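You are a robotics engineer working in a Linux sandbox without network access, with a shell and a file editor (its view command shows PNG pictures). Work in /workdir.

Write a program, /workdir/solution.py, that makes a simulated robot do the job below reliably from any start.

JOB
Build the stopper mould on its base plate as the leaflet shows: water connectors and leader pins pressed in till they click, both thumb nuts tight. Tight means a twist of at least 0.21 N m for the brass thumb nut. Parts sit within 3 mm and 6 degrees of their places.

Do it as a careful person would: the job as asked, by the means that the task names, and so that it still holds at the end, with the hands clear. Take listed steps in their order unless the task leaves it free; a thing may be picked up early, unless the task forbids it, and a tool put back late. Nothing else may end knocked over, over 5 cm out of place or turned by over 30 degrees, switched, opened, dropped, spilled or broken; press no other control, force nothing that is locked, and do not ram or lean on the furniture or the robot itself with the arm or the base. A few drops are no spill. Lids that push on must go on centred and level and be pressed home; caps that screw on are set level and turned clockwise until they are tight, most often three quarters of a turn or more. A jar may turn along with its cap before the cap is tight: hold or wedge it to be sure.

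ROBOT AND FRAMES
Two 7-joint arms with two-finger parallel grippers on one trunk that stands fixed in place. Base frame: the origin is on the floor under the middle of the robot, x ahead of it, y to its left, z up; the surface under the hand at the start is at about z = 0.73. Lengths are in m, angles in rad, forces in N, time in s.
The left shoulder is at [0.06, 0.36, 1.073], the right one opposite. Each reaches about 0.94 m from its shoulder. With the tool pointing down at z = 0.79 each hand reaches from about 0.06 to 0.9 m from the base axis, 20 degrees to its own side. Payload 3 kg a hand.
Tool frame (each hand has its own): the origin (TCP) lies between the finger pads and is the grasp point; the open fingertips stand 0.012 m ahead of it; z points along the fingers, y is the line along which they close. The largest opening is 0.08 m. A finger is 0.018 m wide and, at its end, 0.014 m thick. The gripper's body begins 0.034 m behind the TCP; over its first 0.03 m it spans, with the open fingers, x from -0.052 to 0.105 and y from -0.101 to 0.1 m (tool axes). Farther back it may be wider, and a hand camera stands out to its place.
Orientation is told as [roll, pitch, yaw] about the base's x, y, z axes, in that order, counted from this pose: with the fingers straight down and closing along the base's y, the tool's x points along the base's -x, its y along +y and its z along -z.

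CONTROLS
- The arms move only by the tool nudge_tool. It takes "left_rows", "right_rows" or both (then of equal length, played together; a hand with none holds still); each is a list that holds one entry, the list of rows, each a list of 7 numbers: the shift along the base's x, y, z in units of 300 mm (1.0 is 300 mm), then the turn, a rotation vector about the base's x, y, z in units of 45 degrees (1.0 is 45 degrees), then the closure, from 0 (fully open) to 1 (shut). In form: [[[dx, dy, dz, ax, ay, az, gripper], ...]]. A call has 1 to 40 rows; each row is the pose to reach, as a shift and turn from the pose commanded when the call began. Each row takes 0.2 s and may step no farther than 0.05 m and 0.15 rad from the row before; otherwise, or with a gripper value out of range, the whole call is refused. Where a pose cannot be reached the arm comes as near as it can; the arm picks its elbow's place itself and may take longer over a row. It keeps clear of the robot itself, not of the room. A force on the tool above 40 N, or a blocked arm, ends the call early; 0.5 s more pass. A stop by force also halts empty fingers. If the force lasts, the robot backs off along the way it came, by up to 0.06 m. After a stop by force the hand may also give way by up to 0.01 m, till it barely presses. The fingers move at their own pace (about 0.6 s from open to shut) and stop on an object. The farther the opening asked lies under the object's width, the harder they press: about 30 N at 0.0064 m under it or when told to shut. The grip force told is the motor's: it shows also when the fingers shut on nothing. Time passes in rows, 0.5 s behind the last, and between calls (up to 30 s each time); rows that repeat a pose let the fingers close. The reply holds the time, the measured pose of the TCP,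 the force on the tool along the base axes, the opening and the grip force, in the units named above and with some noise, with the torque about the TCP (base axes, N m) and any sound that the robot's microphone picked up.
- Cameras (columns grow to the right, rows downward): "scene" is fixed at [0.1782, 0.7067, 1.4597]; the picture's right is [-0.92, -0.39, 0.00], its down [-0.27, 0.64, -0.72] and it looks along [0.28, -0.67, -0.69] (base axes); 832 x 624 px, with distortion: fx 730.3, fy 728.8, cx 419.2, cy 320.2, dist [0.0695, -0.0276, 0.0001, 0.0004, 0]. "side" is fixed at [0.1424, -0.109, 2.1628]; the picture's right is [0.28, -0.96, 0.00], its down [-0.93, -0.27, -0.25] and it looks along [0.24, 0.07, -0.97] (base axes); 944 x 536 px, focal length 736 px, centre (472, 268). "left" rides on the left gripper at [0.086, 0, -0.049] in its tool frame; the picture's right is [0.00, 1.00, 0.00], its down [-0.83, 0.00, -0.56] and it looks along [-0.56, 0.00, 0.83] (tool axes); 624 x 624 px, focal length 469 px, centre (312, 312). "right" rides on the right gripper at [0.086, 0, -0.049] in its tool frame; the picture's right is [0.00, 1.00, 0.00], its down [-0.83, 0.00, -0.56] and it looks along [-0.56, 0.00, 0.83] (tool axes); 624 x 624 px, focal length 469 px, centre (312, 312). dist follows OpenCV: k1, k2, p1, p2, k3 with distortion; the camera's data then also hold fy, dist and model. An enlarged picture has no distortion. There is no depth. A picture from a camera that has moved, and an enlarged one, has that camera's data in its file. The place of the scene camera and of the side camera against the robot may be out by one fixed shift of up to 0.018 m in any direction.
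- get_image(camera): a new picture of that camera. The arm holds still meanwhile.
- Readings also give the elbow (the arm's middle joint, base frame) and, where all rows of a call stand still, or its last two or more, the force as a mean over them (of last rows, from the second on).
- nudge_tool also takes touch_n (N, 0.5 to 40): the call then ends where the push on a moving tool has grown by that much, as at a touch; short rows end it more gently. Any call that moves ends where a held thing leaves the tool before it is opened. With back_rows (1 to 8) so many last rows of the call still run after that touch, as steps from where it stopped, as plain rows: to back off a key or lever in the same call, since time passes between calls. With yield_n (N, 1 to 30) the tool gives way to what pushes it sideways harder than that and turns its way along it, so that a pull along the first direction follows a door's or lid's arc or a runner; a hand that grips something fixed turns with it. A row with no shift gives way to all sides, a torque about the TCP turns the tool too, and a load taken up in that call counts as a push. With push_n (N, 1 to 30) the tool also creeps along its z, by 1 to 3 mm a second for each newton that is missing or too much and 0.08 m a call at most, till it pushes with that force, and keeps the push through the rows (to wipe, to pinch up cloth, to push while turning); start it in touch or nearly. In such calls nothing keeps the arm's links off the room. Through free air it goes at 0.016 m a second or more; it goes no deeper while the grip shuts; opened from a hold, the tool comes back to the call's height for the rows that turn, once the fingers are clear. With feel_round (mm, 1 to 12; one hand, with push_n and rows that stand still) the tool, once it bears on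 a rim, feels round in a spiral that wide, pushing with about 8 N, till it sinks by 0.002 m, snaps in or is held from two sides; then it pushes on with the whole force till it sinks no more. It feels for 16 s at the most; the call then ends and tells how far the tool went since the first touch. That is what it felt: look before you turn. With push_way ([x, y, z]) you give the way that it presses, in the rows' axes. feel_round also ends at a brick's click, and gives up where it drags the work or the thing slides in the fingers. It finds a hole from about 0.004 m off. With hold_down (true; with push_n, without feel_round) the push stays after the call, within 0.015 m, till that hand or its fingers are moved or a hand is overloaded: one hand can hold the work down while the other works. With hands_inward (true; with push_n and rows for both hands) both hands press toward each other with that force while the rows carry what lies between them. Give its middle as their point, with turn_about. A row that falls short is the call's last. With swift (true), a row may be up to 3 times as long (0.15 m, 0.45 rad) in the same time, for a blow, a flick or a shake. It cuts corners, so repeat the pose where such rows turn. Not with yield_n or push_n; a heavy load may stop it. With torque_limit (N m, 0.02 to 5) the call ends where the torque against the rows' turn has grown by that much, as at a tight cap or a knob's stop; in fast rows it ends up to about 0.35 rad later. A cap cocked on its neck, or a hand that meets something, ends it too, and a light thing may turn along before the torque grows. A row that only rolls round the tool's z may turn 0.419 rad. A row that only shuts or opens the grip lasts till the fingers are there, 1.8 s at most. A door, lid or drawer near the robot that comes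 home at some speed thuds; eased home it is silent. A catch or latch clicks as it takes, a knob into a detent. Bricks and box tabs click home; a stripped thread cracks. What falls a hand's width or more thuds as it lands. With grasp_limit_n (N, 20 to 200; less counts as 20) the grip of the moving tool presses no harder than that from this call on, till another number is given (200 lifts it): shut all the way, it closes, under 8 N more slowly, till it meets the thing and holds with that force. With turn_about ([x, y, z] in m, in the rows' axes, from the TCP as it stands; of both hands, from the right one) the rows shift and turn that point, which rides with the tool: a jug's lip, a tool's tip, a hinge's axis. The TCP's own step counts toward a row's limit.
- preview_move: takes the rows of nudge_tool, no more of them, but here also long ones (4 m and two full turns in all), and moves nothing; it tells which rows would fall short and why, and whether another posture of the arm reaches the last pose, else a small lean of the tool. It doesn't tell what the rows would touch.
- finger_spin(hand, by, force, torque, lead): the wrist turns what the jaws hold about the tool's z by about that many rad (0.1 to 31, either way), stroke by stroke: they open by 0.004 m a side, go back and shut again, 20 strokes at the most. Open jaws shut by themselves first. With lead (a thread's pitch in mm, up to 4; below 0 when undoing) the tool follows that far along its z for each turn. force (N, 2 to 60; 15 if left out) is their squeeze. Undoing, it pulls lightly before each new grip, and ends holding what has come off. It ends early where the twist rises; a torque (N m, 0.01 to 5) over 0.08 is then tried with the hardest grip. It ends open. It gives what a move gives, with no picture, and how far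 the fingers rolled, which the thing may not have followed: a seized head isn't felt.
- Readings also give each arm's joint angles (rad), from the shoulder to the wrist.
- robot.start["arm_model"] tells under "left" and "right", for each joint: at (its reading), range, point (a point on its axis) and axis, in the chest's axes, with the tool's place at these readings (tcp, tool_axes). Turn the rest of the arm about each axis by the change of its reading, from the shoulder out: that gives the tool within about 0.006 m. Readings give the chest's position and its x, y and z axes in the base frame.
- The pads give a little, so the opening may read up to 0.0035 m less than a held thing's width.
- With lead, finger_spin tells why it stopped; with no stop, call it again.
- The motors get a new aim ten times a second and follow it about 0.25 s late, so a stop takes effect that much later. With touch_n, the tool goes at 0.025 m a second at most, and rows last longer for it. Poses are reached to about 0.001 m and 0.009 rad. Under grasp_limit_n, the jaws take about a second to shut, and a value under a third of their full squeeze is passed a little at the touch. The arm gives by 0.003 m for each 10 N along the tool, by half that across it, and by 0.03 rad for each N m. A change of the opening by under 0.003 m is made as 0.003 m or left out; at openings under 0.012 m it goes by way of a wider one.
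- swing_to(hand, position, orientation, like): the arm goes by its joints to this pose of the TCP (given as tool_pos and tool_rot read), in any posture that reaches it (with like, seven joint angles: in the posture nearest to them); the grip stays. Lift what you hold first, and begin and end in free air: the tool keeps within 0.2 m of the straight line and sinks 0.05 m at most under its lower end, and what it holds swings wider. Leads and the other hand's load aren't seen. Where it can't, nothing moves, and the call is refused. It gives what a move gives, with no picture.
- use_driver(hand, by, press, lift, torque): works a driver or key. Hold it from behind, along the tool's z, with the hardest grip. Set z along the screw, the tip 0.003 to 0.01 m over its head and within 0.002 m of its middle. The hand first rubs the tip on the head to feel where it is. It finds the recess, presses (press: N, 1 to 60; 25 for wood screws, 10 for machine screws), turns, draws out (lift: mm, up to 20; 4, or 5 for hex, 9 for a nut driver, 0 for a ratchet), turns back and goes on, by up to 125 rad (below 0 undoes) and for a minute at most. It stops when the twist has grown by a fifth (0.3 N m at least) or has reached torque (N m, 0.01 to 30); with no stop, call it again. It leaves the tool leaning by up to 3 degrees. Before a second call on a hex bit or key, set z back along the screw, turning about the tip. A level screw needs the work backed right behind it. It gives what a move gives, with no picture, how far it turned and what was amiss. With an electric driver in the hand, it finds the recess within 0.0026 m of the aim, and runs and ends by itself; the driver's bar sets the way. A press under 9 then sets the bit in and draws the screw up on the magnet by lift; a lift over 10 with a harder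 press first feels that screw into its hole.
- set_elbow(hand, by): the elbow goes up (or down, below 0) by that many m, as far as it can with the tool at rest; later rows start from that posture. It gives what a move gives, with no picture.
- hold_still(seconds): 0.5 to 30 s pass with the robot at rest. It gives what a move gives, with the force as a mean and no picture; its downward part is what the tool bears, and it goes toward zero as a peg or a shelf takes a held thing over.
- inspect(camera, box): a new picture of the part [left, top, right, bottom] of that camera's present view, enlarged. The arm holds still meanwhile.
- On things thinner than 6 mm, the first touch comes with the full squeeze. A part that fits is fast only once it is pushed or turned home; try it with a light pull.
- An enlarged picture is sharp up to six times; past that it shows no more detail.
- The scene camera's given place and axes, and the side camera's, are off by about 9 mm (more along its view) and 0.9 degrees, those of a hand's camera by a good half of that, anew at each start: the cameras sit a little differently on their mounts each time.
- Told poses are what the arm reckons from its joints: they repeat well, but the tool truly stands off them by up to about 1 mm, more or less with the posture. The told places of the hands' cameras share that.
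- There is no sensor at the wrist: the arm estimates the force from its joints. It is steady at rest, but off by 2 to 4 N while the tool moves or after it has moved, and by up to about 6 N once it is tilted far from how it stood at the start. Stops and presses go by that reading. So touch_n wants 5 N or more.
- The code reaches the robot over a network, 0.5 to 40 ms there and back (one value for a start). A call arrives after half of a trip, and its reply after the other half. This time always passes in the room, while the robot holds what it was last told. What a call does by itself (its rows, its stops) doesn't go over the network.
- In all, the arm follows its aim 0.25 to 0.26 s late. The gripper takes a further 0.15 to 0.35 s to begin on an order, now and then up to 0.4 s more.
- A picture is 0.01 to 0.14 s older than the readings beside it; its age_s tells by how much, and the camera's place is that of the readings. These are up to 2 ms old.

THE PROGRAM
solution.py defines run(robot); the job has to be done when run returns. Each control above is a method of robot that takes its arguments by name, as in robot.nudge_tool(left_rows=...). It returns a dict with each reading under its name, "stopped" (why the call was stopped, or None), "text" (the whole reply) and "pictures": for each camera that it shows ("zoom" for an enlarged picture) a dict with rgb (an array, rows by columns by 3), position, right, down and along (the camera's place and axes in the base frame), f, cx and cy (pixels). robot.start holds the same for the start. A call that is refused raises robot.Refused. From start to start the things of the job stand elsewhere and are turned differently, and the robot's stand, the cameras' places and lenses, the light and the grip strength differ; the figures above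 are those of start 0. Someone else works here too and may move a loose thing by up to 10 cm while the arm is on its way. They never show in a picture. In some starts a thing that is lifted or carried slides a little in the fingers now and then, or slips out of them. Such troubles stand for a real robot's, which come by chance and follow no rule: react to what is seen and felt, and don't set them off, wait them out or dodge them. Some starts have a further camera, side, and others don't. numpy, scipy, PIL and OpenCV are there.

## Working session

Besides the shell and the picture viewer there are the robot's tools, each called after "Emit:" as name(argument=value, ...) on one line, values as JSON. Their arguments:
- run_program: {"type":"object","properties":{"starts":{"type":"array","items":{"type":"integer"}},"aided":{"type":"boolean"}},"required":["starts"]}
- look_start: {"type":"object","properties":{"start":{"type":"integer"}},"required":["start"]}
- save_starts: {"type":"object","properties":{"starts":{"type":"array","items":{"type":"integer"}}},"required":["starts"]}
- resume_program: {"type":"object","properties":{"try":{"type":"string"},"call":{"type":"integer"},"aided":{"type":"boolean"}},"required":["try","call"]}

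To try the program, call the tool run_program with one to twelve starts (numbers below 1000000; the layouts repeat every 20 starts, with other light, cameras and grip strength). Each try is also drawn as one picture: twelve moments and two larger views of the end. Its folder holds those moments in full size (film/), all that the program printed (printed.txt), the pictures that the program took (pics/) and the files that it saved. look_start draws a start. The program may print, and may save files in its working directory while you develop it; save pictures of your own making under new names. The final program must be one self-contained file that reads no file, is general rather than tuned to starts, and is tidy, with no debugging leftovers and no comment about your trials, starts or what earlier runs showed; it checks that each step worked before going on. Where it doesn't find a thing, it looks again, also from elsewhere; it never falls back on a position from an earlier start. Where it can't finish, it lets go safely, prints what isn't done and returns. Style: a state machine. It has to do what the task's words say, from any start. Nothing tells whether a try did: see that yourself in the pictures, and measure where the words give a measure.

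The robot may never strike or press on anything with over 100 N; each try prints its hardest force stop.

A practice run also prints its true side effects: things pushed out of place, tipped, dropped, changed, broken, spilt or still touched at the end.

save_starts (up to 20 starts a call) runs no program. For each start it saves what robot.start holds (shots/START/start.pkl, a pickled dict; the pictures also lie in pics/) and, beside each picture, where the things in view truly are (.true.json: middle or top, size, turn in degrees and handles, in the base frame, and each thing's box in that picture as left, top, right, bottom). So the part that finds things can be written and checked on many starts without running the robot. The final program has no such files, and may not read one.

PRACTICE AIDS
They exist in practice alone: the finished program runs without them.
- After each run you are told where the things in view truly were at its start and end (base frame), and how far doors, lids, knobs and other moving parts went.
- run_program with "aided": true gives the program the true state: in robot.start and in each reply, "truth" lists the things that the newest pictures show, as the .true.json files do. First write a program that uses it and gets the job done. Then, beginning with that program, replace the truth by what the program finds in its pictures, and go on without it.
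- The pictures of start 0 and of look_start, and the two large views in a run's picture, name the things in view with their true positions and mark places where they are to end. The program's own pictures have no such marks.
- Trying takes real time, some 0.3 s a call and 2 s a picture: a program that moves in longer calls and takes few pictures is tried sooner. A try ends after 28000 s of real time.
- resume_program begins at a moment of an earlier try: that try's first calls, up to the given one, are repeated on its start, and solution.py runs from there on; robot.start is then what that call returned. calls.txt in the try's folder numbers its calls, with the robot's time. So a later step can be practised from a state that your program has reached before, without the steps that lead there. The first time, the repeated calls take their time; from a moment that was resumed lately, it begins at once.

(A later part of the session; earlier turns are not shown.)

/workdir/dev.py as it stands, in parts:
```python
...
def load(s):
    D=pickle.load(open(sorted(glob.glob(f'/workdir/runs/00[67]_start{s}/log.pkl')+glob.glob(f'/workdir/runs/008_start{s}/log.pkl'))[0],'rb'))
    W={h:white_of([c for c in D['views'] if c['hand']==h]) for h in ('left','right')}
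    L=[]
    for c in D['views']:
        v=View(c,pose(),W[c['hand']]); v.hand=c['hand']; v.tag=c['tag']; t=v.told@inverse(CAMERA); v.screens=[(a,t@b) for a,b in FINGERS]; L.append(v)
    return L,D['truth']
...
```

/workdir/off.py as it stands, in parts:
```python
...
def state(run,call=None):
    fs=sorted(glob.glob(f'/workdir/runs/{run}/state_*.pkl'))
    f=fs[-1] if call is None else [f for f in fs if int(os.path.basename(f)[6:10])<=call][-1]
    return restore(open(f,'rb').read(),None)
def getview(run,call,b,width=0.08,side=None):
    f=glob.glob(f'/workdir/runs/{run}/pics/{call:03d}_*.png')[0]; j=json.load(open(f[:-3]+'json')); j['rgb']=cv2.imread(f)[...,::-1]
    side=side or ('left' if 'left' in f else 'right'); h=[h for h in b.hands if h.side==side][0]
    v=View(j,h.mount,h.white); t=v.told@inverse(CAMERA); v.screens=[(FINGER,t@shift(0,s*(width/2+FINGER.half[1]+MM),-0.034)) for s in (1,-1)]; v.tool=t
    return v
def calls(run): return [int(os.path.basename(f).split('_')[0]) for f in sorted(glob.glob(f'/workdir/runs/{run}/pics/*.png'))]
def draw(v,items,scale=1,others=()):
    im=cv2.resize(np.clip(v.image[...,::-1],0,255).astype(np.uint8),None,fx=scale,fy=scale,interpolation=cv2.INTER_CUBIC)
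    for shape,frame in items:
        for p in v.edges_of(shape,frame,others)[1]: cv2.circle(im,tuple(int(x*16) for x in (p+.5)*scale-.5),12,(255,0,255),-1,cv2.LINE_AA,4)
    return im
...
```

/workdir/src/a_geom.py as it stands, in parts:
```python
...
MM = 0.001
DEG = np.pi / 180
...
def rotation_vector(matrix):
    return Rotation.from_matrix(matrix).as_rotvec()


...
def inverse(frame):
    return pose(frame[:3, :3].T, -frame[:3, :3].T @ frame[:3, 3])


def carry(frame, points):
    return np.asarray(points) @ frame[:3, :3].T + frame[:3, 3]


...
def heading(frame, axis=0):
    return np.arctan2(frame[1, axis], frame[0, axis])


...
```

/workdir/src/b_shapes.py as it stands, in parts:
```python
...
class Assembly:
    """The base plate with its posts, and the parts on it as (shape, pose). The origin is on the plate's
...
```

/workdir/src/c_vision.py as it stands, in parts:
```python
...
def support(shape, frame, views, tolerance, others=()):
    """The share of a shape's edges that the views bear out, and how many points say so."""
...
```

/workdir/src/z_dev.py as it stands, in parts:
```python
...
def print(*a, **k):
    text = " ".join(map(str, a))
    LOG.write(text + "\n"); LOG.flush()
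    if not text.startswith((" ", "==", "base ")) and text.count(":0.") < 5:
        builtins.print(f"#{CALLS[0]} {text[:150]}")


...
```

```bash
cd /workdir && cat src/z_dev.py && cat build.py && cat tplan.py && cat devcal.py && cat dev.py && cat off.py && ls /tmp/*.pkl && ls runs
```

```text
# ---------------------------------------------------------------- development only
import pickle, time, io, base64
np.set_printoptions(precision=2, suppress=True, linewidth=170)
SHARED = {k.name: k for k in (*PARTS, PIN_RACK, LONG_RACK, BASE_PLATE)}
SHARED.update({f"step{i}": s for i, s in enumerate(STEPS)})
CALLS = [0]


class Spy:
    def __init__(self, robot):
        self.robot, self.start, self.Refused = robot, robot.start, robot.Refused

    def __getattr__(self, name):
        def call(**kw):
            CALLS[0] += 1
            r = getattr(self.robot, name)(**kw)
            self.last = r
            extra = {k: v for k, v in r.items() if not k.startswith(("left_", "right_", "chest", "text", "pictures", "truth", "time_s", "stopped")) and "joints allow" not in k and "stops so far" not in k}
            opts = {k: v for k, v in kw.items() if k in ("touch_n", "push_n", "feel_round", "by", "torque", "torque_limit", "yield_n")}
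            h = kw.get("hand") or ("left" if "left_rows" in kw else "right")
            if name not in ("get_image", "inspect") and (opts or extra or r.get("stopped") or abs(r[h + "_gripper_force"] - getattr(Spy, h, 0)) > 8):
                print(f"    #{CALLS[0]} t={r['time_s']:.0f} {name} {h} {opts} z={r[h + '_tool_pos'][2]} F={r[h + '_force']} w={r[h + '_grip_width']} g={r[h + '_gripper_force']}", (r.get("stopped") or "").split("hand): ")[-1].replace("the force on the tool changed by as much as was asked", "TOUCH@").split("@")[0][:90], extra or "")
            if name not in ("get_image", "inspect"):
                setattr(Spy, h, r[h + "_gripper_force"])
            return r
        return call


class Saver(pickle.Pickler):
    def persistent_id(self, obj):
        if isinstance(obj, Spy):
            return "robot"
        if isinstance(obj, (Kind, Step)):
            return next(k for k, v in SHARED.items() if v is obj)
        if isinstance(obj, type) and obj.__name__ in globals() and obj.__module__ == Kind.__module__:
            return "class:" + obj.__name__
        return None


def restore(data, robot):
    class Loader(pickle.Unpickler):
        def persistent_load(self, key):
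            return robot if key == "robot" else globals()[key[6:]] if key.startswith("class:") else SHARED[key]
    return Loader(io.BytesIO(data)).load()


def checkpoint(builder, state):
    name = state.__name__
    built = len(builder.site.built) if builder.site else -1
    if name == "choose" or name == "take":
        print(f"== #{CALLS[0]} {name} {built} {STEPS[built].kind.name if built < len(STEPS) else ''}" + (f" {builder.taking.hand.side}>{builder.placing.hand.side} aside={builder.moving_aside}" if name == "take" else "")) if name == "take" else None
    else:
        print(f"  - #{CALLS[0]} {name}")
    for hand in builder.hands:
        hand.reply = {k: v for k, v in hand.reply.items() if k not in ("pictures", "truth")}
    with open(f"state_{CALLS[0]:04d}_{name}.pkl", "wb") as f:
        Saver(f).dump(builder)
    if STOP_AT is not None and name == "choose" and built >= STOP_AT:
        raise StopIteration


def dev_view(tag, view, items, text, others=()):
    print(f"    #{CALLS[0]} {tag}: {text}")
    im = np.clip(view.image[..., ::-1], 0, 255).astype(np.uint8).copy()
    for shape, frame in items:
        for p in view.edges_of(shape, frame, others)[1]:
            cv2.circle(im, tuple(int(x * 16) for x in p), 10, (255, 0, 255), -1, cv2.LINE_AA, 4)
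    cv2.imwrite(f"dev_{CALLS[0]:04d}_{tag}.jpg", im)


def dev_survey(builder, pairs):
    site = builder.site
    print("base", site.base[:3, 3] * 1e3, heading(site.base) / DEG, "clutter", len(site.clutter))
    print(*[f"{''.join(w[0] for w in t.kind.name.split())}:{t.score:.2f}" for t in site.things])
    im = np.zeros((700, 450, 3), np.uint8)
    for pts, tint in ((site.clutter, (0.3, 0.6, 1)), (site.cloud()[len(site.clutter):], (1, 1, 0.5))):
        for p in pts[np.argsort(pts[:, 2])]:
            cv2.circle(im, (int((p[0] - site.base[0, 3] + 0.3) * 500), int(350 - (p[1] - site.base[1, 3]) * 500)), 2, [float(c * min(255, 60 + (p[2] - site.level) * 1200)) for c in tint], -1)
    cv2.imwrite("dev_map.jpg", im)


import builtins
LOG = open("log.txt", "w")


def print(*a, **k):
    text = " ".join(map(str, a))
    LOG.write(text + "\n"); LOG.flush()
    if not text.startswith((" ", "==", "base ")) and text.count(":0.") < 5:
        builtins.print(f"#{CALLS[0]} {text[:150]}")


def run(robot):
    spy = Spy(robot)
    try:
        if RESUME is None:
            builder = Builder(spy)
            builder.run(builder.locate_base)
        else:
            CALLS[0] = RESUME[1]
            builder = restore(base64.b64decode(RESUME[0]), spy)
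            builder.run(getattr(builder, RESUME[2]))
    except StopIteration:
        pass
"""build.py final | dev [stop=N] [resume=runs/X/state_NNNN_name.pkl] [extra=file]"""
import sys,base64,os,re
mode=sys.argv[1]; o=dict(a.split('=') for a in sys.argv[2:])
src=''.join(open(f'/workdir/src/{f}.py').read() for f in ('a_geom','kin','b_shapes','c_vision','d_find','e_hand','f_plan','g_build'))
if mode=='final':
    src=''.join(l for l in src.splitlines(True) if not l.rstrip().endswith('# DEV'))
else:
    src+=open('/workdir/src/z_dev.py').read()+f"\nSTOP_AT={o.get('stop')}\n"
    if 'resume' in o:
        m=re.search(r'state_(\d+)_(\w+)\.pkl',o['resume'])
        src+=f"RESUME=({base64.b64encode(open(o['resume'],'rb').read())!r},{int(m[1])},{o.get('state',m[2])!r})\n"
    else: src+="RESUME=None\n"
    if 'extra' in o: src+=open(o['extra']).read()
open('/workdir/solution.py','w').write(src); compile(src,'solution.py','exec'); print(len(src.splitlines()),'lines')
__name__='x'; exec(open('devcal.py').read())
KN={k.name:k for k in PARTS+(PIN_RACK,LONG_RACK)}
class R: pass
for s in map(int,sys.argv[1:]):
    r=R(); r.start=pickle.load(open(f'shots/{s}/start.pkl','rb')); hands=[Hand(r,h) for h in ('left','right')]
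    base=pickle.load(open(f'/tmp/cal{s}.pkl','rb'))[0]; site=Site(base)
    site.things=[Thing(KN[n],f) for n,f,_ in pickle.load(open(f'/tmp/found{s}.pkl','rb'))]
    rack=[t for t in site.things if t.kind is PIN_RACK][0]; site.things+=[Thing(EJECTOR_PIN,rack.frame@p) for p in PIN_POCKETS]
    P=Planner(site,hands); out=[]; t0=time.time()
    for step in STEPS:
        opts=[(P.plan(t,step),t) for t in site.things if t.kind is step.kind]
        if opts:
            (b,c),t=min(opts,key=lambda o:o[0][1]); site.things.remove(t)
            nm=''.join(w[0] for w in step.kind.name.split())
            if b is None: out.append(nm+':NONE')
            else:
                lean=np.degrees(np.arcsin(b[0].tool[2,0])); rise=(b[1].frame[2,3]-(base@step.place)[2,3])*1e3
                out.append(f"{nm}:{b[0].hand.side[0]}{c:.0f}"+(f"L{lean:.0f}" if abs(lean)>1 else '')+(f"^{rise:.0f}" if rise>0.5 else ''))
        site.built.append(step)
    print(s,f'{time.time()-t0:.0f}s',*out,flush=True)
exec(open('dev.py').read())
import os
def calib(s):
    L,T=load(s)
    f=f'/tmp/cal{s}.pkl'
    if os.path.exists(f): base,m=pickle.load(open(f,'rb'))
    else:
        base=find_ports(L[0],0.746)
        base,m=calibrate({h:[v for v in L if v.hand==h and v.tag=='cal'] for h in('left','right')},base); pickle.dump((base,m),open(f,'wb'))
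    for v in L: v.camera=v.told@m[v.hand]
    return L,T,base
NAMES={'black ejector plate':EJECTOR_PLATE,'red retainer plate':RETAINER_PLATE,'silver core plate':CORE_PLATE,'blue clamp plate':CLAMP_PLATE,'copper core':CORE,'yellow return spring':SPRING,'green riser block':RISER,'black leader pin':LEADER_PIN,'brass thumb nut':NUT}
if __name__=='__main__':
  for s in map(int,sys.argv[1:]):
    L,T,base=calib(s); t0=time.time()
    V=[v for v in L if v.tag=='survey']
    O=Overview(V,base[2,3]-0.016,base[:2,3]+[-0.23,-0.6],base[:2,3]+[0.36,0.6])
    print('start',s,'overview',round(time.time()-t0,1))
    for k in PARTS+(PIN_RACK,LONG_RACK):
        if k is EJECTOR_PIN: continue
        t0=time.time(); F=O.find(k,[k.rests]); out=[]
        for f in F:
            e=[np.linalg.norm(f.middle[:2]-t['centre'][:2]) for t in T if NAMES.get(t['name']) is k]
            out.append(f"{f.score:.2f}"+(f"({min(e)*1e3:.1f})" if e and min(e)<0.01 else ''))
        print(f'  {k.name:22s} {time.time()-t0:.1f}s',*out)
import glob,pickle,time,sys
for f in ('a_geom','kin','b_shapes','c_vision','d_find','e_hand','f_plan'):
    try: src=open(f'/workdir/src/{f}.py').read()
    except FileNotFoundError: continue
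    exec(compile(src,f,'exec'))
np.set_printoptions(precision=2,suppress=True,linewidth=170)
FINGERS=[(Block((30,34,50)),shift(0,s*0.052,-0.033)) for s in (1,-1)]
def white_of(pics):
    w=np.median(np.vstack([p['rgb'][:450:4,::4].reshape(-1,3)/(p['rgb'][:450:4,::4].reshape(-1,3).mean(1,keepdims=True)+1) for p in pics]),0); return w/w.mean()
def load(s):
    D=pickle.load(open(sorted(glob.glob(f'/workdir/runs/00[67]_start{s}/log.pkl')+glob.glob(f'/workdir/runs/008_start{s}/log.pkl'))[0],'rb'))
    W={h:white_of([c for c in D['views'] if c['hand']==h]) for h in ('left','right')}
    L=[]
    for c in D['views']:
        v=View(c,pose(),W[c['hand']]); v.hand=c['hand']; v.tag=c['tag']; t=v.told@inverse(CAMERA); v.screens=[(a,t@b) for a,b in FINGERS]; L.append(v)
    return L,D['truth']
def draw(v,items,scale=1):
    im=cv2.resize(np.clip(v.image[...,::-1],0,255).astype(np.uint8),None,fx=scale,fy=scale,interpolation=cv2.INTER_CUBIC)
    for shape,frame in items:
        for p in v.edges_of(shape,frame)[1]: cv2.circle(im,tuple(int(x*16) for x in (p+.5)*scale-.5),12,(255,0,255),-1,cv2.LINE_AA,4)
    return im
import glob,pickle,time,sys,json,os
for f in ('a_geom','kin','b_shapes','c_vision','d_find','e_hand','f_plan','g_build','z_dev'):
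    exec(compile(open(f'/workdir/src/{f}.py').read(),f,'exec'))
del print; os.remove('log.txt')
def state(run,call=None):
    fs=sorted(glob.glob(f'/workdir/runs/{run}/state_*.pkl'))
    f=fs[-1] if call is None else [f for f in fs if int(os.path.basename(f)[6:10])<=call][-1]
    return restore(open(f,'rb').read(),None)
def getview(run,call,b,width=0.08,side=None):
    f=glob.glob(f'/workdir/runs/{run}/pics/{call:03d}_*.png')[0]; j=json.load(open(f[:-3]+'json')); j['rgb']=cv2.imread(f)[...,::-1]
    side=side or ('left' if 'left' in f else 'right'); h=[h for h in b.hands if h.side==side][0]
    v=View(j,h.mount,h.white); t=v.told@inverse(CAMERA); v.screens=[(FINGER,t@shift(0,s*(width/2+FINGER.half[1]+MM),-0.034)) for s in (1,-1)]; v.tool=t
    return v
def calls(run): return [int(os.path.basename(f).split('_')[0]) for f in sorted(glob.glob(f'/workdir/runs/{run}/pics/*.png'))]
def draw(v,items,scale=1,others=()):
    im=cv2.resize(np.clip(v.image[...,::-1],0,255).astype(np.uint8),None,fx=scale,fy=scale,interpolation=cv2.INTER_CUBIC)
    for shape,frame in items:
        for p in v.edges_of(shape,frame,others)[1]: cv2.circle(im,tuple(int(x*16) for x in (p+.5)*scale-.5),12,(255,0,255),-1,cv2.LINE_AA,4)
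    return im
def picno(run,call):
    cs=[int(l.split()[0]) for l in open(f'/workdir/runs/{run}/calls.txt') if l.split()[-1] in('get_image','inspect')]
    ps=[p for p in sorted(set(calls(run))) if p>0]
    return dict(zip(cs[::-1],ps[::-1]))[call]
def view_at(run,call,b,hand,width=0.08):
    return getview(run,picno(run,call),b,width,hand.side)
/tmp/cal0.pkl
/tmp/cal1.pkl
/tmp/cal10.pkl
/tmp/cal11.pkl
/tmp/cal12.pkl
/tmp/cal13.pkl
/tmp/cal15.pkl
/tmp/cal17.pkl
/tmp/cal2.pkl
/tmp/cal3.pkl
/tmp/cal4.pkl
/tmp/cal5.pkl
/tmp/cal6.pkl
/tmp/cal7.pkl
/tmp/cal8.pkl
/tmp/cal9.pkl
/tmp/found0.pkl
/tmp/found1.pkl
/tmp/found10.pkl
/tmp/found11.pkl
/tmp/found12.pkl
/tmp/found13.pkl
/tmp/found15.pkl
/tmp/found17.pkl
/tmp/found2.pkl
/tmp/found3.pkl
/tmp/found4.pkl
/tmp/found5.pkl
/tmp/found6.pkl
/tmp/found7.pkl
/tmp/found8.pkl
/tmp/found9.pkl
002_start0
003_start0
004_start0
005_start0
006_start0
006_start1
006_start15
006_start17
006_start2
006_start5
007_start10
007_start11
007_start12
007_start13
007_start3
007_start4
007_start6
007_start7
007_start8
007_start9
008_start3
009_start3
010_start3
011_start3
012_start3
013_start3
014_start3
015_start0
015_start1
015_start2
015_start4
016_start4
```

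```bash
cd /workdir && head -30 runs/015_start1/log.txt | cut -c1-220; cat runs/016_start4/log.txt | cut -c1-200 | head -30; cat mont.py; cat tfind.py
```

```text
  - #0 locate_base
  - #28 survey
base [409.61  59.62 746.  ] 90.02010668271815 clutter 8951
rb:0.97 lr:0.93 bep:0.92 rrp:0.91 rb:0.90 bcp:0.88 pr:0.87 scp:0.85 tn:0.96 tn:0.91 cc:0.90 cc:0.86 cc:0.85 rs:0.83 rs:0.80 bc:0.80 rc:0.72 lp:0.71 lp:0.69 ep:0.83 ep:0.78 ep:0.73
== #61 take 0 blue connector left>right aside=False
    #64 take: score 0.94 moved [0.41 0.21 0.  ] turn 0.2
    #66 t=100 nudge_tool left {'touch_n': 8} z=0.7437 F=[0.7, 1.7, -0.1] w=0.0256 g=0.1  
    #67 t=102 nudge_tool left {} z=0.7437 F=[-0.2, 1.0, 0.4] w=0.0168 g=22.8  
  - #68 hand_over
    #74 held: score 0.83 shift [ 0.58  0.48 -0.98] turn [-0.01 -0.89 -0.09]
    #76 t=116 nudge_tool right {'touch_n': 8} z=1.0193 F=[1.4, -2.2, -3.6] w=0.0211 g=0.0  
    #77 t=118 nudge_tool right {} z=1.0198 F=[1.7, -3.1, -0.3] w=0.0079 g=23.4  
    #78 t=119 nudge_tool left {} z=1.0102 F=[-1.2, 0.4, -0.2] w=0.0298 g=0.1  
  - #79 carry_over
    #82 t=133 nudge_tool right {'touch_n': 8} z=0.8019 F=[-0.8, -0.9, -0.6] w=0.0079 g=23.1  
  - #82 insert
    #83 held: score 0.79 shift [ 0.22  0.12 -0.16] turn [-0.22 -0.49 -0.  ]
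    #85 t=138 nudge_tool right {'touch_n': 10} z=0.7801 F=[1.6, 0.3, -1.1] w=0.0079 g=23.2 TOUCH 
    short 4.4
  - #85 press
    #86 t=141 nudge_tool right {'touch_n': 34} z=0.7756 F=[-0.5, -2.6, 16.8] w=0.0079 g=23.3  {'heard': 'snap'}
    #88 t=144 nudge_tool right {} z=0.7756 F=[-1.5, 1.4, -0.9] w=0.0169 g=0.1  
press: the right hand was held up (out of reach)
  - #89 recover
  - #91 search
base [409.61  59.62 746.  ] 90.02010668271815 clutter 8951
rb:0.97 lr:0.93 rrp:0.91 rb:0.90 bcp:0.88 pr:0.87 scp:0.85 tn:0.91 cc:0.86 rs:0.83 rs:0.80 rc:0.72 lp:0.69 ep:0.83 ep:0.78 ep:0.73 bep:0.66 tn:0.94 cc:0.85 cc:0.87 lp:0.81
  - #96 survey
base [409.61  59.62 746.  ] 90.02010668271815 clutter 8951
ep:0.83 ep:0.78 ep:0.73 rb:0.88 lr:0.91 rrp:0.96 rb:0.87 bcp:0.90 pr:0.92 scp:0.80 tn:0.93 cc:0.88 rs:0.85 rs:0.87 rc:0.72 lp:0.67 bep:0.88 tn:0.96 cc:0.87 cc:0.84 lp:0.73
    #120 t=180 nudge_tool right {} z=0.7809 F=[1.7, 3.9, 0.0] w=0.008 g=23.6  
    #130 t=192 nudge_tool right {} z=0.7748 F=[2.7, 3.9, 14.7] w=0.008 g=24.3  {'heard': 'snap'}
import sys,cv2,numpy as np
out=sys.argv[1]; cols=int(sys.argv[2]); w=int(sys.argv[3]); fs=sys.argv[4:]
ims=[]
for f in fs:
    im=cv2.imread(f); h=int(im.shape[0]*w/im.shape[1]); im=cv2.resize(im,(w,h),interpolation=cv2.INTER_AREA if w<im.shape[1] else cv2.INTER_CUBIC)
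    cv2.putText(im,'/'.join(f.split('/')[-3:])[-30:],(4,14),0,0.45,(0,255,255),1); ims.append(im)
H=max(i.shape[0] for i in ims)
ims=[np.pad(i,((0,H-i.shape[0]),(0,0),(0,0))) for i in ims]
while len(ims)%cols: ims.append(np.zeros_like(ims[0]))
cv2.imwrite(out,np.vstack([np.hstack(ims[i:i+cols]) for i in range(0,len(ims),cols)]))
__name__='x'; exec(open('devcal.py').read())
for s in map(int,sys.argv[1:]):
    L,T,base=calib(s); t0=time.time()
    V=[v for v in L if v.tag=='survey']
    O=Overview(V,base[2,3]-0.016,base[:2,3]+[-0.23,-0.6],base[:2,3]+[0.36,0.6])
    K=[k for k in PARTS+(PIN_RACK,LONG_RACK) if k is not EJECTOR_PIN]
    slab=Thing(Kind('base',Assembly.SLAB[0],()),base@Assembly.SLAB[1])
    C=O.find(K,[slab]); opts=O.opts; out=[]
    for k in K:
        ch=[c for c in C if c.kind is k]
        rej=[o.score for o in opts if o.kind is k and not any(overlap(o,c) for c in C+[slab])]
        bad=[t for t in T if NAMES.get(t['name']) is k and min([np.linalg.norm(c.middle[:2]-t['centre'][:2]) for c in ch]+[1])>0.003]
        out.append(''.join(w[0] for w in k.name.split())+':'+','.join(f'{c.score*100:.0f}' for c in ch)+f'/{max(rej+[0])*100:.0f}'+('!!' if bad or len(ch)<k.count else ''))
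    print(s,f'{time.time()-t0:.0f}s',*out,flush=True)
    pickle.dump([(c.kind.name,c.frame,c.score) for c in C],open(f'/tmp/found{s}.pkl','wb'))
```

```bash
cd /workdir && ls runs/015_start2 | head -30; ls runs/015_start2/film; python3 -c "
import cv2
im=cv2.imread('shots/2/pics/000_left.png') if __import__('os').path.exists('shots/2/pics/000_left.png') else None
print(None if im is None else im.shape)
"; ls shots/2 shots/2/pics
```

```text
calls.txt
dev_map.jpg
film
film.png
log.txt
pics
printed.txt
solution.py
state_0000_locate_base.pkl
state_0028_survey.pkl
state_0061_survey.pkl
state_0094_choose.pkl
state_0094_recover.pkl
state_0096_search.pkl
state_0100_choose.pkl
state_0100_recover.pkl
state_0102_search.pkl
state_0106_choose.pkl
state_0106_recover.pkl
state_0108_search.pkl
state_0112_choose.pkl
state_0112_recover.pkl
state_0114_search.pkl
state_0118_choose.pkl
state_0118_recover.pkl
state_0120_search.pkl
state_0124_choose.pkl
state_0124_recover.pkl
state_0126_search.pkl
state_0130_choose.pkl
00_0s.png
01_13s.png
02_26s.png
03_46s.png
04_58s.png
05_94s.png
06_106s.png
07_120s.png
08_141s.png
09_173s.png
10_193s.png
11_215s.png
(624, 624, 3)
shots/2:
pics
start.pkl

shots/2/pics:
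000_left.json
000_left.png
000_left.true.json
000_right.json
000_right.png
000_right.true.json
000_scene.json
000_scene.png
000_scene.true.json
000_side.json
000_side.png
000_side.true.json
```

```bash
cd /workdir && head -12 runs/015_start2/log.txt | cut -c1-220; python3 -c "
import cv2
im=cv2.imread('shots/2/pics/000_left.png'); cv2.imwrite('v/m1.png',cv2.resize(im,None,fx=1.4,fy=1.4,interpolation=cv2.INTER_CUBIC))"
```

```text
  - #0 locate_base
  - #28 survey
base [559.45  10.65 745.01] 89.81589045179382 clutter 7845
bcp:0.87 rb:0.86 rrp:0.84 bep:0.82 rb:0.81 scp:0.80 lr:0.72 pr:0.71 cc:0.87 tn:0.83 tn:0.82 rs:0.82 rs:0.81 cc:0.70 cc:0.57 bc:0.56 rc:0.53 lp:0.48 ep:0.67 ep:0.65 ep:0.62
  - #61 survey
base [559.45  10.65 745.01] 89.81589045179382 clutter 7845
ep:0.67 ep:0.65 ep:0.62 bcp:0.83 rb:0.92 rrp:0.84 bep:0.92 rb:0.88 scp:0.85 lr:0.78 pr:0.83 cc:0.82 tn:0.89 tn:0.91 rs:0.95 rs:0.78 cc:0.57 cc:0.64 bc:0.57 rc:0.50 lp:0.54
choose: there is no way to take the blue connector
  - #94 recover
  - #96 search
base [559.45  10.65 745.01] 89.81589045179382 clutter 7845
ep:0.67 ep:0.65 ep:0.62 bcp:0.83 rb:0.92 bep:0.92 rb:0.88 scp:0.85 cc:0.82 tn:0.89 cc:0.64 rrp:0.75 tn:0.86 rs:0.82 rs:0.84 cc:0.60 bc:0.59 rc:0.46 lp:0.47 lp:0.51
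```

View /workdir/v/m1.png

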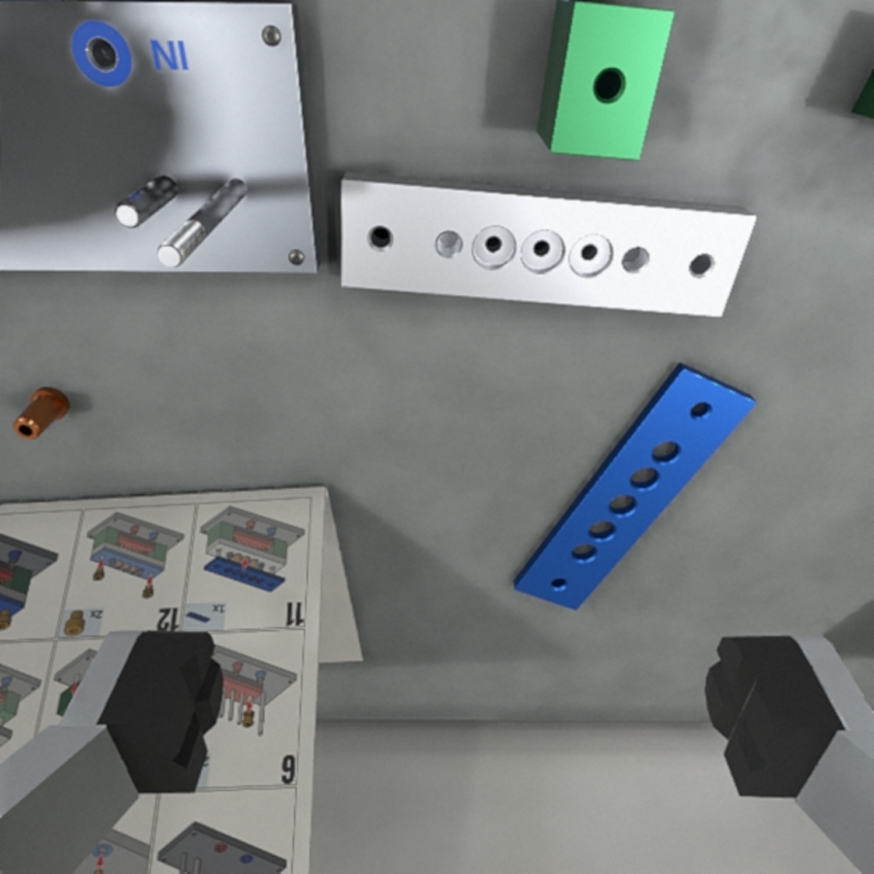

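```bash
cd /workdir && cat > t.py <<'E'
exec(open('off.py').read())
run='015_start2'; b=state(run,94); site=b.site
for h in b.hands: print(h.side,h.mount[:3,3]*1e3,rotation_vector(h.mount[:3,:3])/DEG)
for t in site.things: print(t.kind.name,carry(inverse(site.base),t.middle)*1e3,round(heading(inverse(site.base)@t.frame,2 if t.lies else 0)/DEG),round(t.score,2))
cs=calls(run); print(cs[:40])
ims=[]
for c in cs:
    if c==0 or c>34: continue
    v=getview(run,c,b)
    s=support(Assembly(),site.base,[v],0.5*MM)
    print(c,v.eye*1e3,round(s[0],2),s[1])
E
python3 t.py
```

```text
left [-5.48  0.5  -6.84] [-0.12  0.24 -0.28]
right [-2.98  2.34  5.37] [0.02 0.27 0.08]
ejector pin [-267.44 -130.89   33.  ] 0 0.67
ejector pin [-222.46 -130.92   33.  ] 0 0.65
ejector pin [-176.72 -130.51   33.  ] 0 0.62
blue clamp plate [ 319.25 -211.03  -11.  ] 65 0.83
riser block [422.88  50.67   9.  ] 78 0.92
red retainer plate [ 20.86 161.19 -11.  ] -15 0.84
black ejector plate [217.08 155.63  -9.  ] -1 0.92
riser block [258.61  52.21   9.  ] -4 0.88
silver core plate [243.12 -30.03  -7.  ] -4 0.85
long rack [-249.21  -50.26   -8.  ] 0 0.78
pin rack [-221.51 -130.53   -8.  ] 0 0.83
copper core [-424.22  136.14    1.  ] -90 0.82
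thumb nut [-363.68  -81.64   -2.  ] -90 0.89
thumb nut [-283.85   96.48   -2.  ] -90 0.91
return spring [-81.99  91.98  -3.75] -90 0.95
return spring [-195.37   42.24   -3.75] -90 0.78
copper core [ -57.84 -136.45    1.  ] -90 0.57
copper core [-363.46 -205.86    1.  ] -90 0.64
blue connector [-139.21   52.77   -7.2 ] 54 0.57
red connector [-96.96 -58.6   -7.2 ] 164 0.5
leader pin [-369.13   11.32   -8.  ] -101 0.54
[0, 0, 0, 0, 3, 5, 8, 10, 13, 15, 17, 21, 23, 26, 28, 31, 33, 36, 38, 40, 42, 45, 47, 49, 51, 55, 57, 60, 62, 64, 67, 69, 71, 74, 76, 78, 81, 83, 85, 88]
3 [ 357.97   74.4  1206.53] 0.85 709
5 [ 460.15   69.51 1059.03] 0.87 671
8 [348.61 -51.   973.06] 0.54 683
10 [ 501.49  -89.07 1034.82] 0.77 720
13 [534.95 185.32 991.66] 0.84 682
15 [ 534.01   68.26 1061.85] 0.89 718
17 [ 659.14   47.15 1045.13] 0.8 718
21 [ 462.16  -46.88 1047.67] 0.84 693
23 [358.32  71.82 965.89] 0.41 665
26 [ 494.85  109.81 1024.78] 0.6 720
28 [ 542.5  -146.4   983.74] 0.87 684
31 [ 541.79  -34.5  1050.12] 0.69 718
33 [ 655.54   -7.41 1034.69] 0.61 710
```

```bash
cd /workdir && python3 - <<'E'
import json,glob
for s in range(20):
    out=[]
    for c in ('left','right','scene','side'):
        try: j=json.load(open(f'shots/{s}/pics/000_{c}.json'))
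        except FileNotFoundError: continue
        out.append(f"{c}:f{j['f']:.0f},cx{j['cx']:.0f}"+(' DIST' if 'dist' in j else ''))
    print(s,*out)
print(json.load(open('runs/015_start2/pics/023_right.json')))
E
cat > t.py <<'E'
exec(open('off.py').read())
run='015_start2'; b=state(run,94); site=b.site
ims=[draw(getview(run,c,b),[(Assembly(),site.base)],2)[300:950,250:1000] for c in (8,23,26,33)]
cv2.imwrite('v/m1.png',np.vstack([np.hstack(ims[:2]),np.hstack(ims[2:])]))
E
python3 t.py
```

```text
0 left:f469,cx312 right:f469,cx312 scene:f730,cx419 DIST side:f736,cx472
1 left:f469,cx312 right:f469,cx312 scene:f603,cx419 DIST side:f736,cx472
2 left:f469,cx312 right:f469,cx312 scene:f611,cx419 DIST side:f690,cx472
3 left:f469,cx312 right:f469,cx312 scene:f684,cx419 DIST side:f736,cx472
4 left:f469,cx312 right:f469,cx312 scene:f707,cx419 DIST side:f736,cx472
5 left:f469,cx312 right:f469,cx312 scene:f846,cx419 DIST side:f726,cx472
6 left:f469,cx312 right:f469,cx312 scene:f649,cx419 DIST side:f699,cx472
7 left:f469,cx312 right:f469,cx312 scene:f583,cx419 DIST side:f736,cx472
8 left:f469,cx312 right:f469,cx312 scene:f770,cx419 DIST side:f612,cx472
9 left:f469,cx312 right:f469,cx312 scene:f846,cx419 DIST side:f654,cx472
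10 left:f469,cx312 right:f469,cx312 scene:f708,cx419 DIST side:f631,cx472
11 left:f469,cx312 right:f469,cx312 scene:f846,cx419 DIST side:f552,cx472
12 left:f469,cx312 right:f469,cx312 scene:f588,cx419 DIST side:f736,cx472
13 left:f469,cx312 right:f469,cx312 scene:f674,cx419 DIST side:f685,cx472
14 left:f469,cx312 right:f469,cx312 scene:f620,cx419 DIST side:f680,cx472
15 left:f469,cx312 right:f469,cx312 scene:f605,cx419 DIST side:f736,cx472
16 left:f469,cx312 right:f469,cx312 scene:f846,cx419 DIST side:f582,cx472
17 left:f469,cx312 right:f469,cx312 scene:f607,cx419 DIST side:f643,cx472
18 left:f469,cx312 right:f469,cx312 scene:f688,cx419 DIST side:f736,cx472
19 left:f469,cx312 right:f469,cx312 scene:f738,cx419 DIST side:f736,cx472
{'position': [0.3529, 0.0748, 0.9681], 'right': [-0.0006, 1.0, -0.0034], 'down': [0.7174, 0.0029, 0.6966], 'along': [0.6966, -0.002, -0.7174], 'f': 469.1, 'cx': 312.0, 'cy': 312.0, 'age_s': 0.016}
```

View /workdir/v/m1.png

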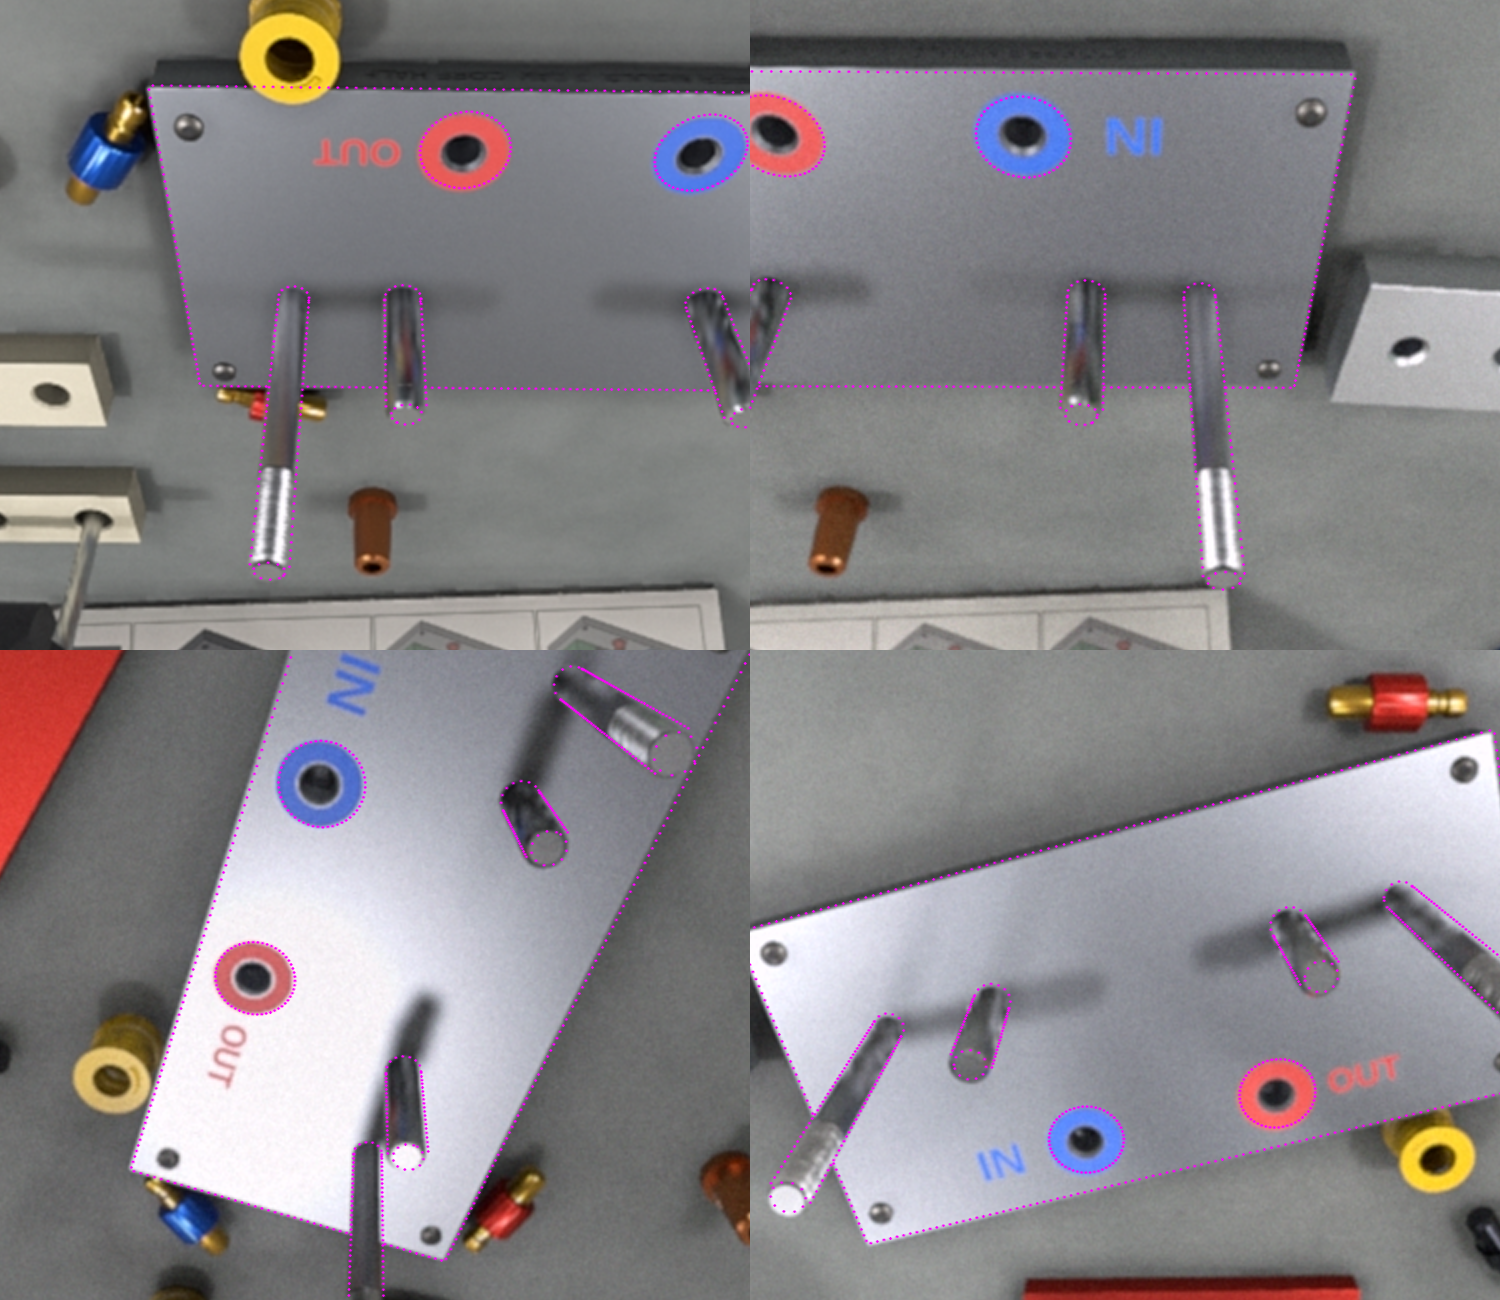

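```bash
cd /workdir && python3 - <<'E'
import json,glob,pickle,numpy as np
np.set_printoptions(precision=1,suppress=True)
for s in range(20):
    T={}
    for f in glob.glob(f'shots/{s}/pics/*.true.json'):
        j=json.load(open(f)); 
        for t in (j if isinstance(j,list) else j.get('things',[])): T[t['name']]=t
    b=[t for n,t in T.items() if 'base' in n]
    z=[ (n,t.get('centre') or t.get('top')) for n,t in T.items() if 'riser' in n][:1]
    try: c=pickle.load(open(f'/tmp/cal{s}.pkl','rb')); e=c[0][:3,3]*1e3, c[1]['left'][:3,3]*1e3, c[1]['right'][:3,3]*1e3
    except FileNotFoundError: e=None
    print(s,[(t.get('centre') or t.get('top')) for t in b],z,e)
print(list(T))
E
```

```text
0 [] [('green riser block', [0.434, 0.104, 0.755])] (array([560. ,  10.2, 745.8]), array([-7.5,  1.1, -2.5]), array([-0.8, -0.9, -4.1]))
1 [] [('green riser block', [0.309, 0.467, 0.755])] (array([409.6,  59.6, 745.9]), array([-2. ,  2. ,  6.7]), array([0.9, 2. , 1.2]))
2 [] [('green riser block', [0.509, 0.268, 0.755])] (array([559.4,  10.6, 745. ]), array([-5.5,  0.5, -6.7]), array([-2.9,  2.4,  5.4]))
3 [] [('green riser block', [0.374, 0.127, 0.755])] (array([510.6,  59.9, 745. ]), array([-1.5,  3.7, -2.2]), array([ 1.7,  1. , -3.8]))
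4 [] [('green riser block', [0.44, 0.528, 0.755])] (array([460.4, 110. , 745.1]), array([  3.3,   3.1, -10.9]), array([1. , 4.1, 5.3]))
5 [] [('green riser block', [0.52, 0.383, 0.755])] (array([609.5,  59.9, 744.3]), array([ 4.6, -3.8,  1.3]), array([ 1.8, -1.8, 14.6]))
6 [] [('green riser block', [0.42, 0.416, 0.755])] (array([560.5,   9.8, 744.7]), array([ 4.3, -5.1, -7.4]), array([ 3.9, -0.4, -5.3]))
7 [] [('green riser block', [0.74, 0.015, 0.755])] (array([609.9,  10.1, 745.2]), array([ 2.5, -0.2,  3.2]), array([-0. , -2.4,  4. ]))
8 [] [('green riser block', [0.417, 0.42, 0.755])] (array([459.9,  60. , 744.9]), array([-2. ,  1.6,  2.5]), array([-0.2,  5.6, -0.3]))
9 [] [('green riser block', [0.545, 0.603, 0.755])] (array([559.9, 160.1, 744.4]), array([ 0.1,  5.1, -0.2]), array([-0.7, -1.1, -0.6]))
10 [] [('green riser block', [0.353, 0.383, 0.755])] (array([410.3,  10.4, 745.2]), array([  3.4,   0.2, -10.4]), array([0.8, 2.7, 4.6]))
11 [] [('green riser block', [0.399, 0.36, 0.755])] (array([559.8,  59.7, 745.2]), array([ 1.1, -3.7, -2.3]), array([ 0.5, -4.7,  0.6]))
12 [] [('green riser block', [0.624, 0.117, 0.755])] (array([510.1,   9.1, 745.2]), array([-0.7, -5.4,  4.7]), array([ 7.8,  0.3, 12.1]))
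13 [] [('green riser block', [0.518, 0.28, 0.755])] (array([560.8,  10. , 745.5]), array([ 0.8,  0.7, -7.4]), array([-5.2, -0.8,  2.5]))
14 [] [('green riser block', [0.689, 0.21, 0.755])] None
15 [] [('green riser block', [0.324, 0.415, 0.755])] (array([410.3,  10.2, 745.2]), array([-0.3,  2. , -3.8]), array([-3.5, -3.6, -1.8]))
16 [] [('green riser block', [0.392, 0.421, 0.755])] None
17 [] [('green riser block', [0.41, 0.305, 0.755])] (array([460.4, -40.3, 744.8]), array([-1. ,  1.3,  5.1]), array([ 3.9,  3.2, -7.9]))
18 [] [('green riser block', [0.491, 0.616, 0.755])] None
19 [] [('green riser block', [0.657, 0.089, 0.755])] None
['black ejector plate', 'red retainer plate', 'silver core plate', 'blue clamp plate', 'ejector pin', 'copper core', 'yellow return spring', 'green riser block', 'black leader pin', 'brass thumb nut']
```

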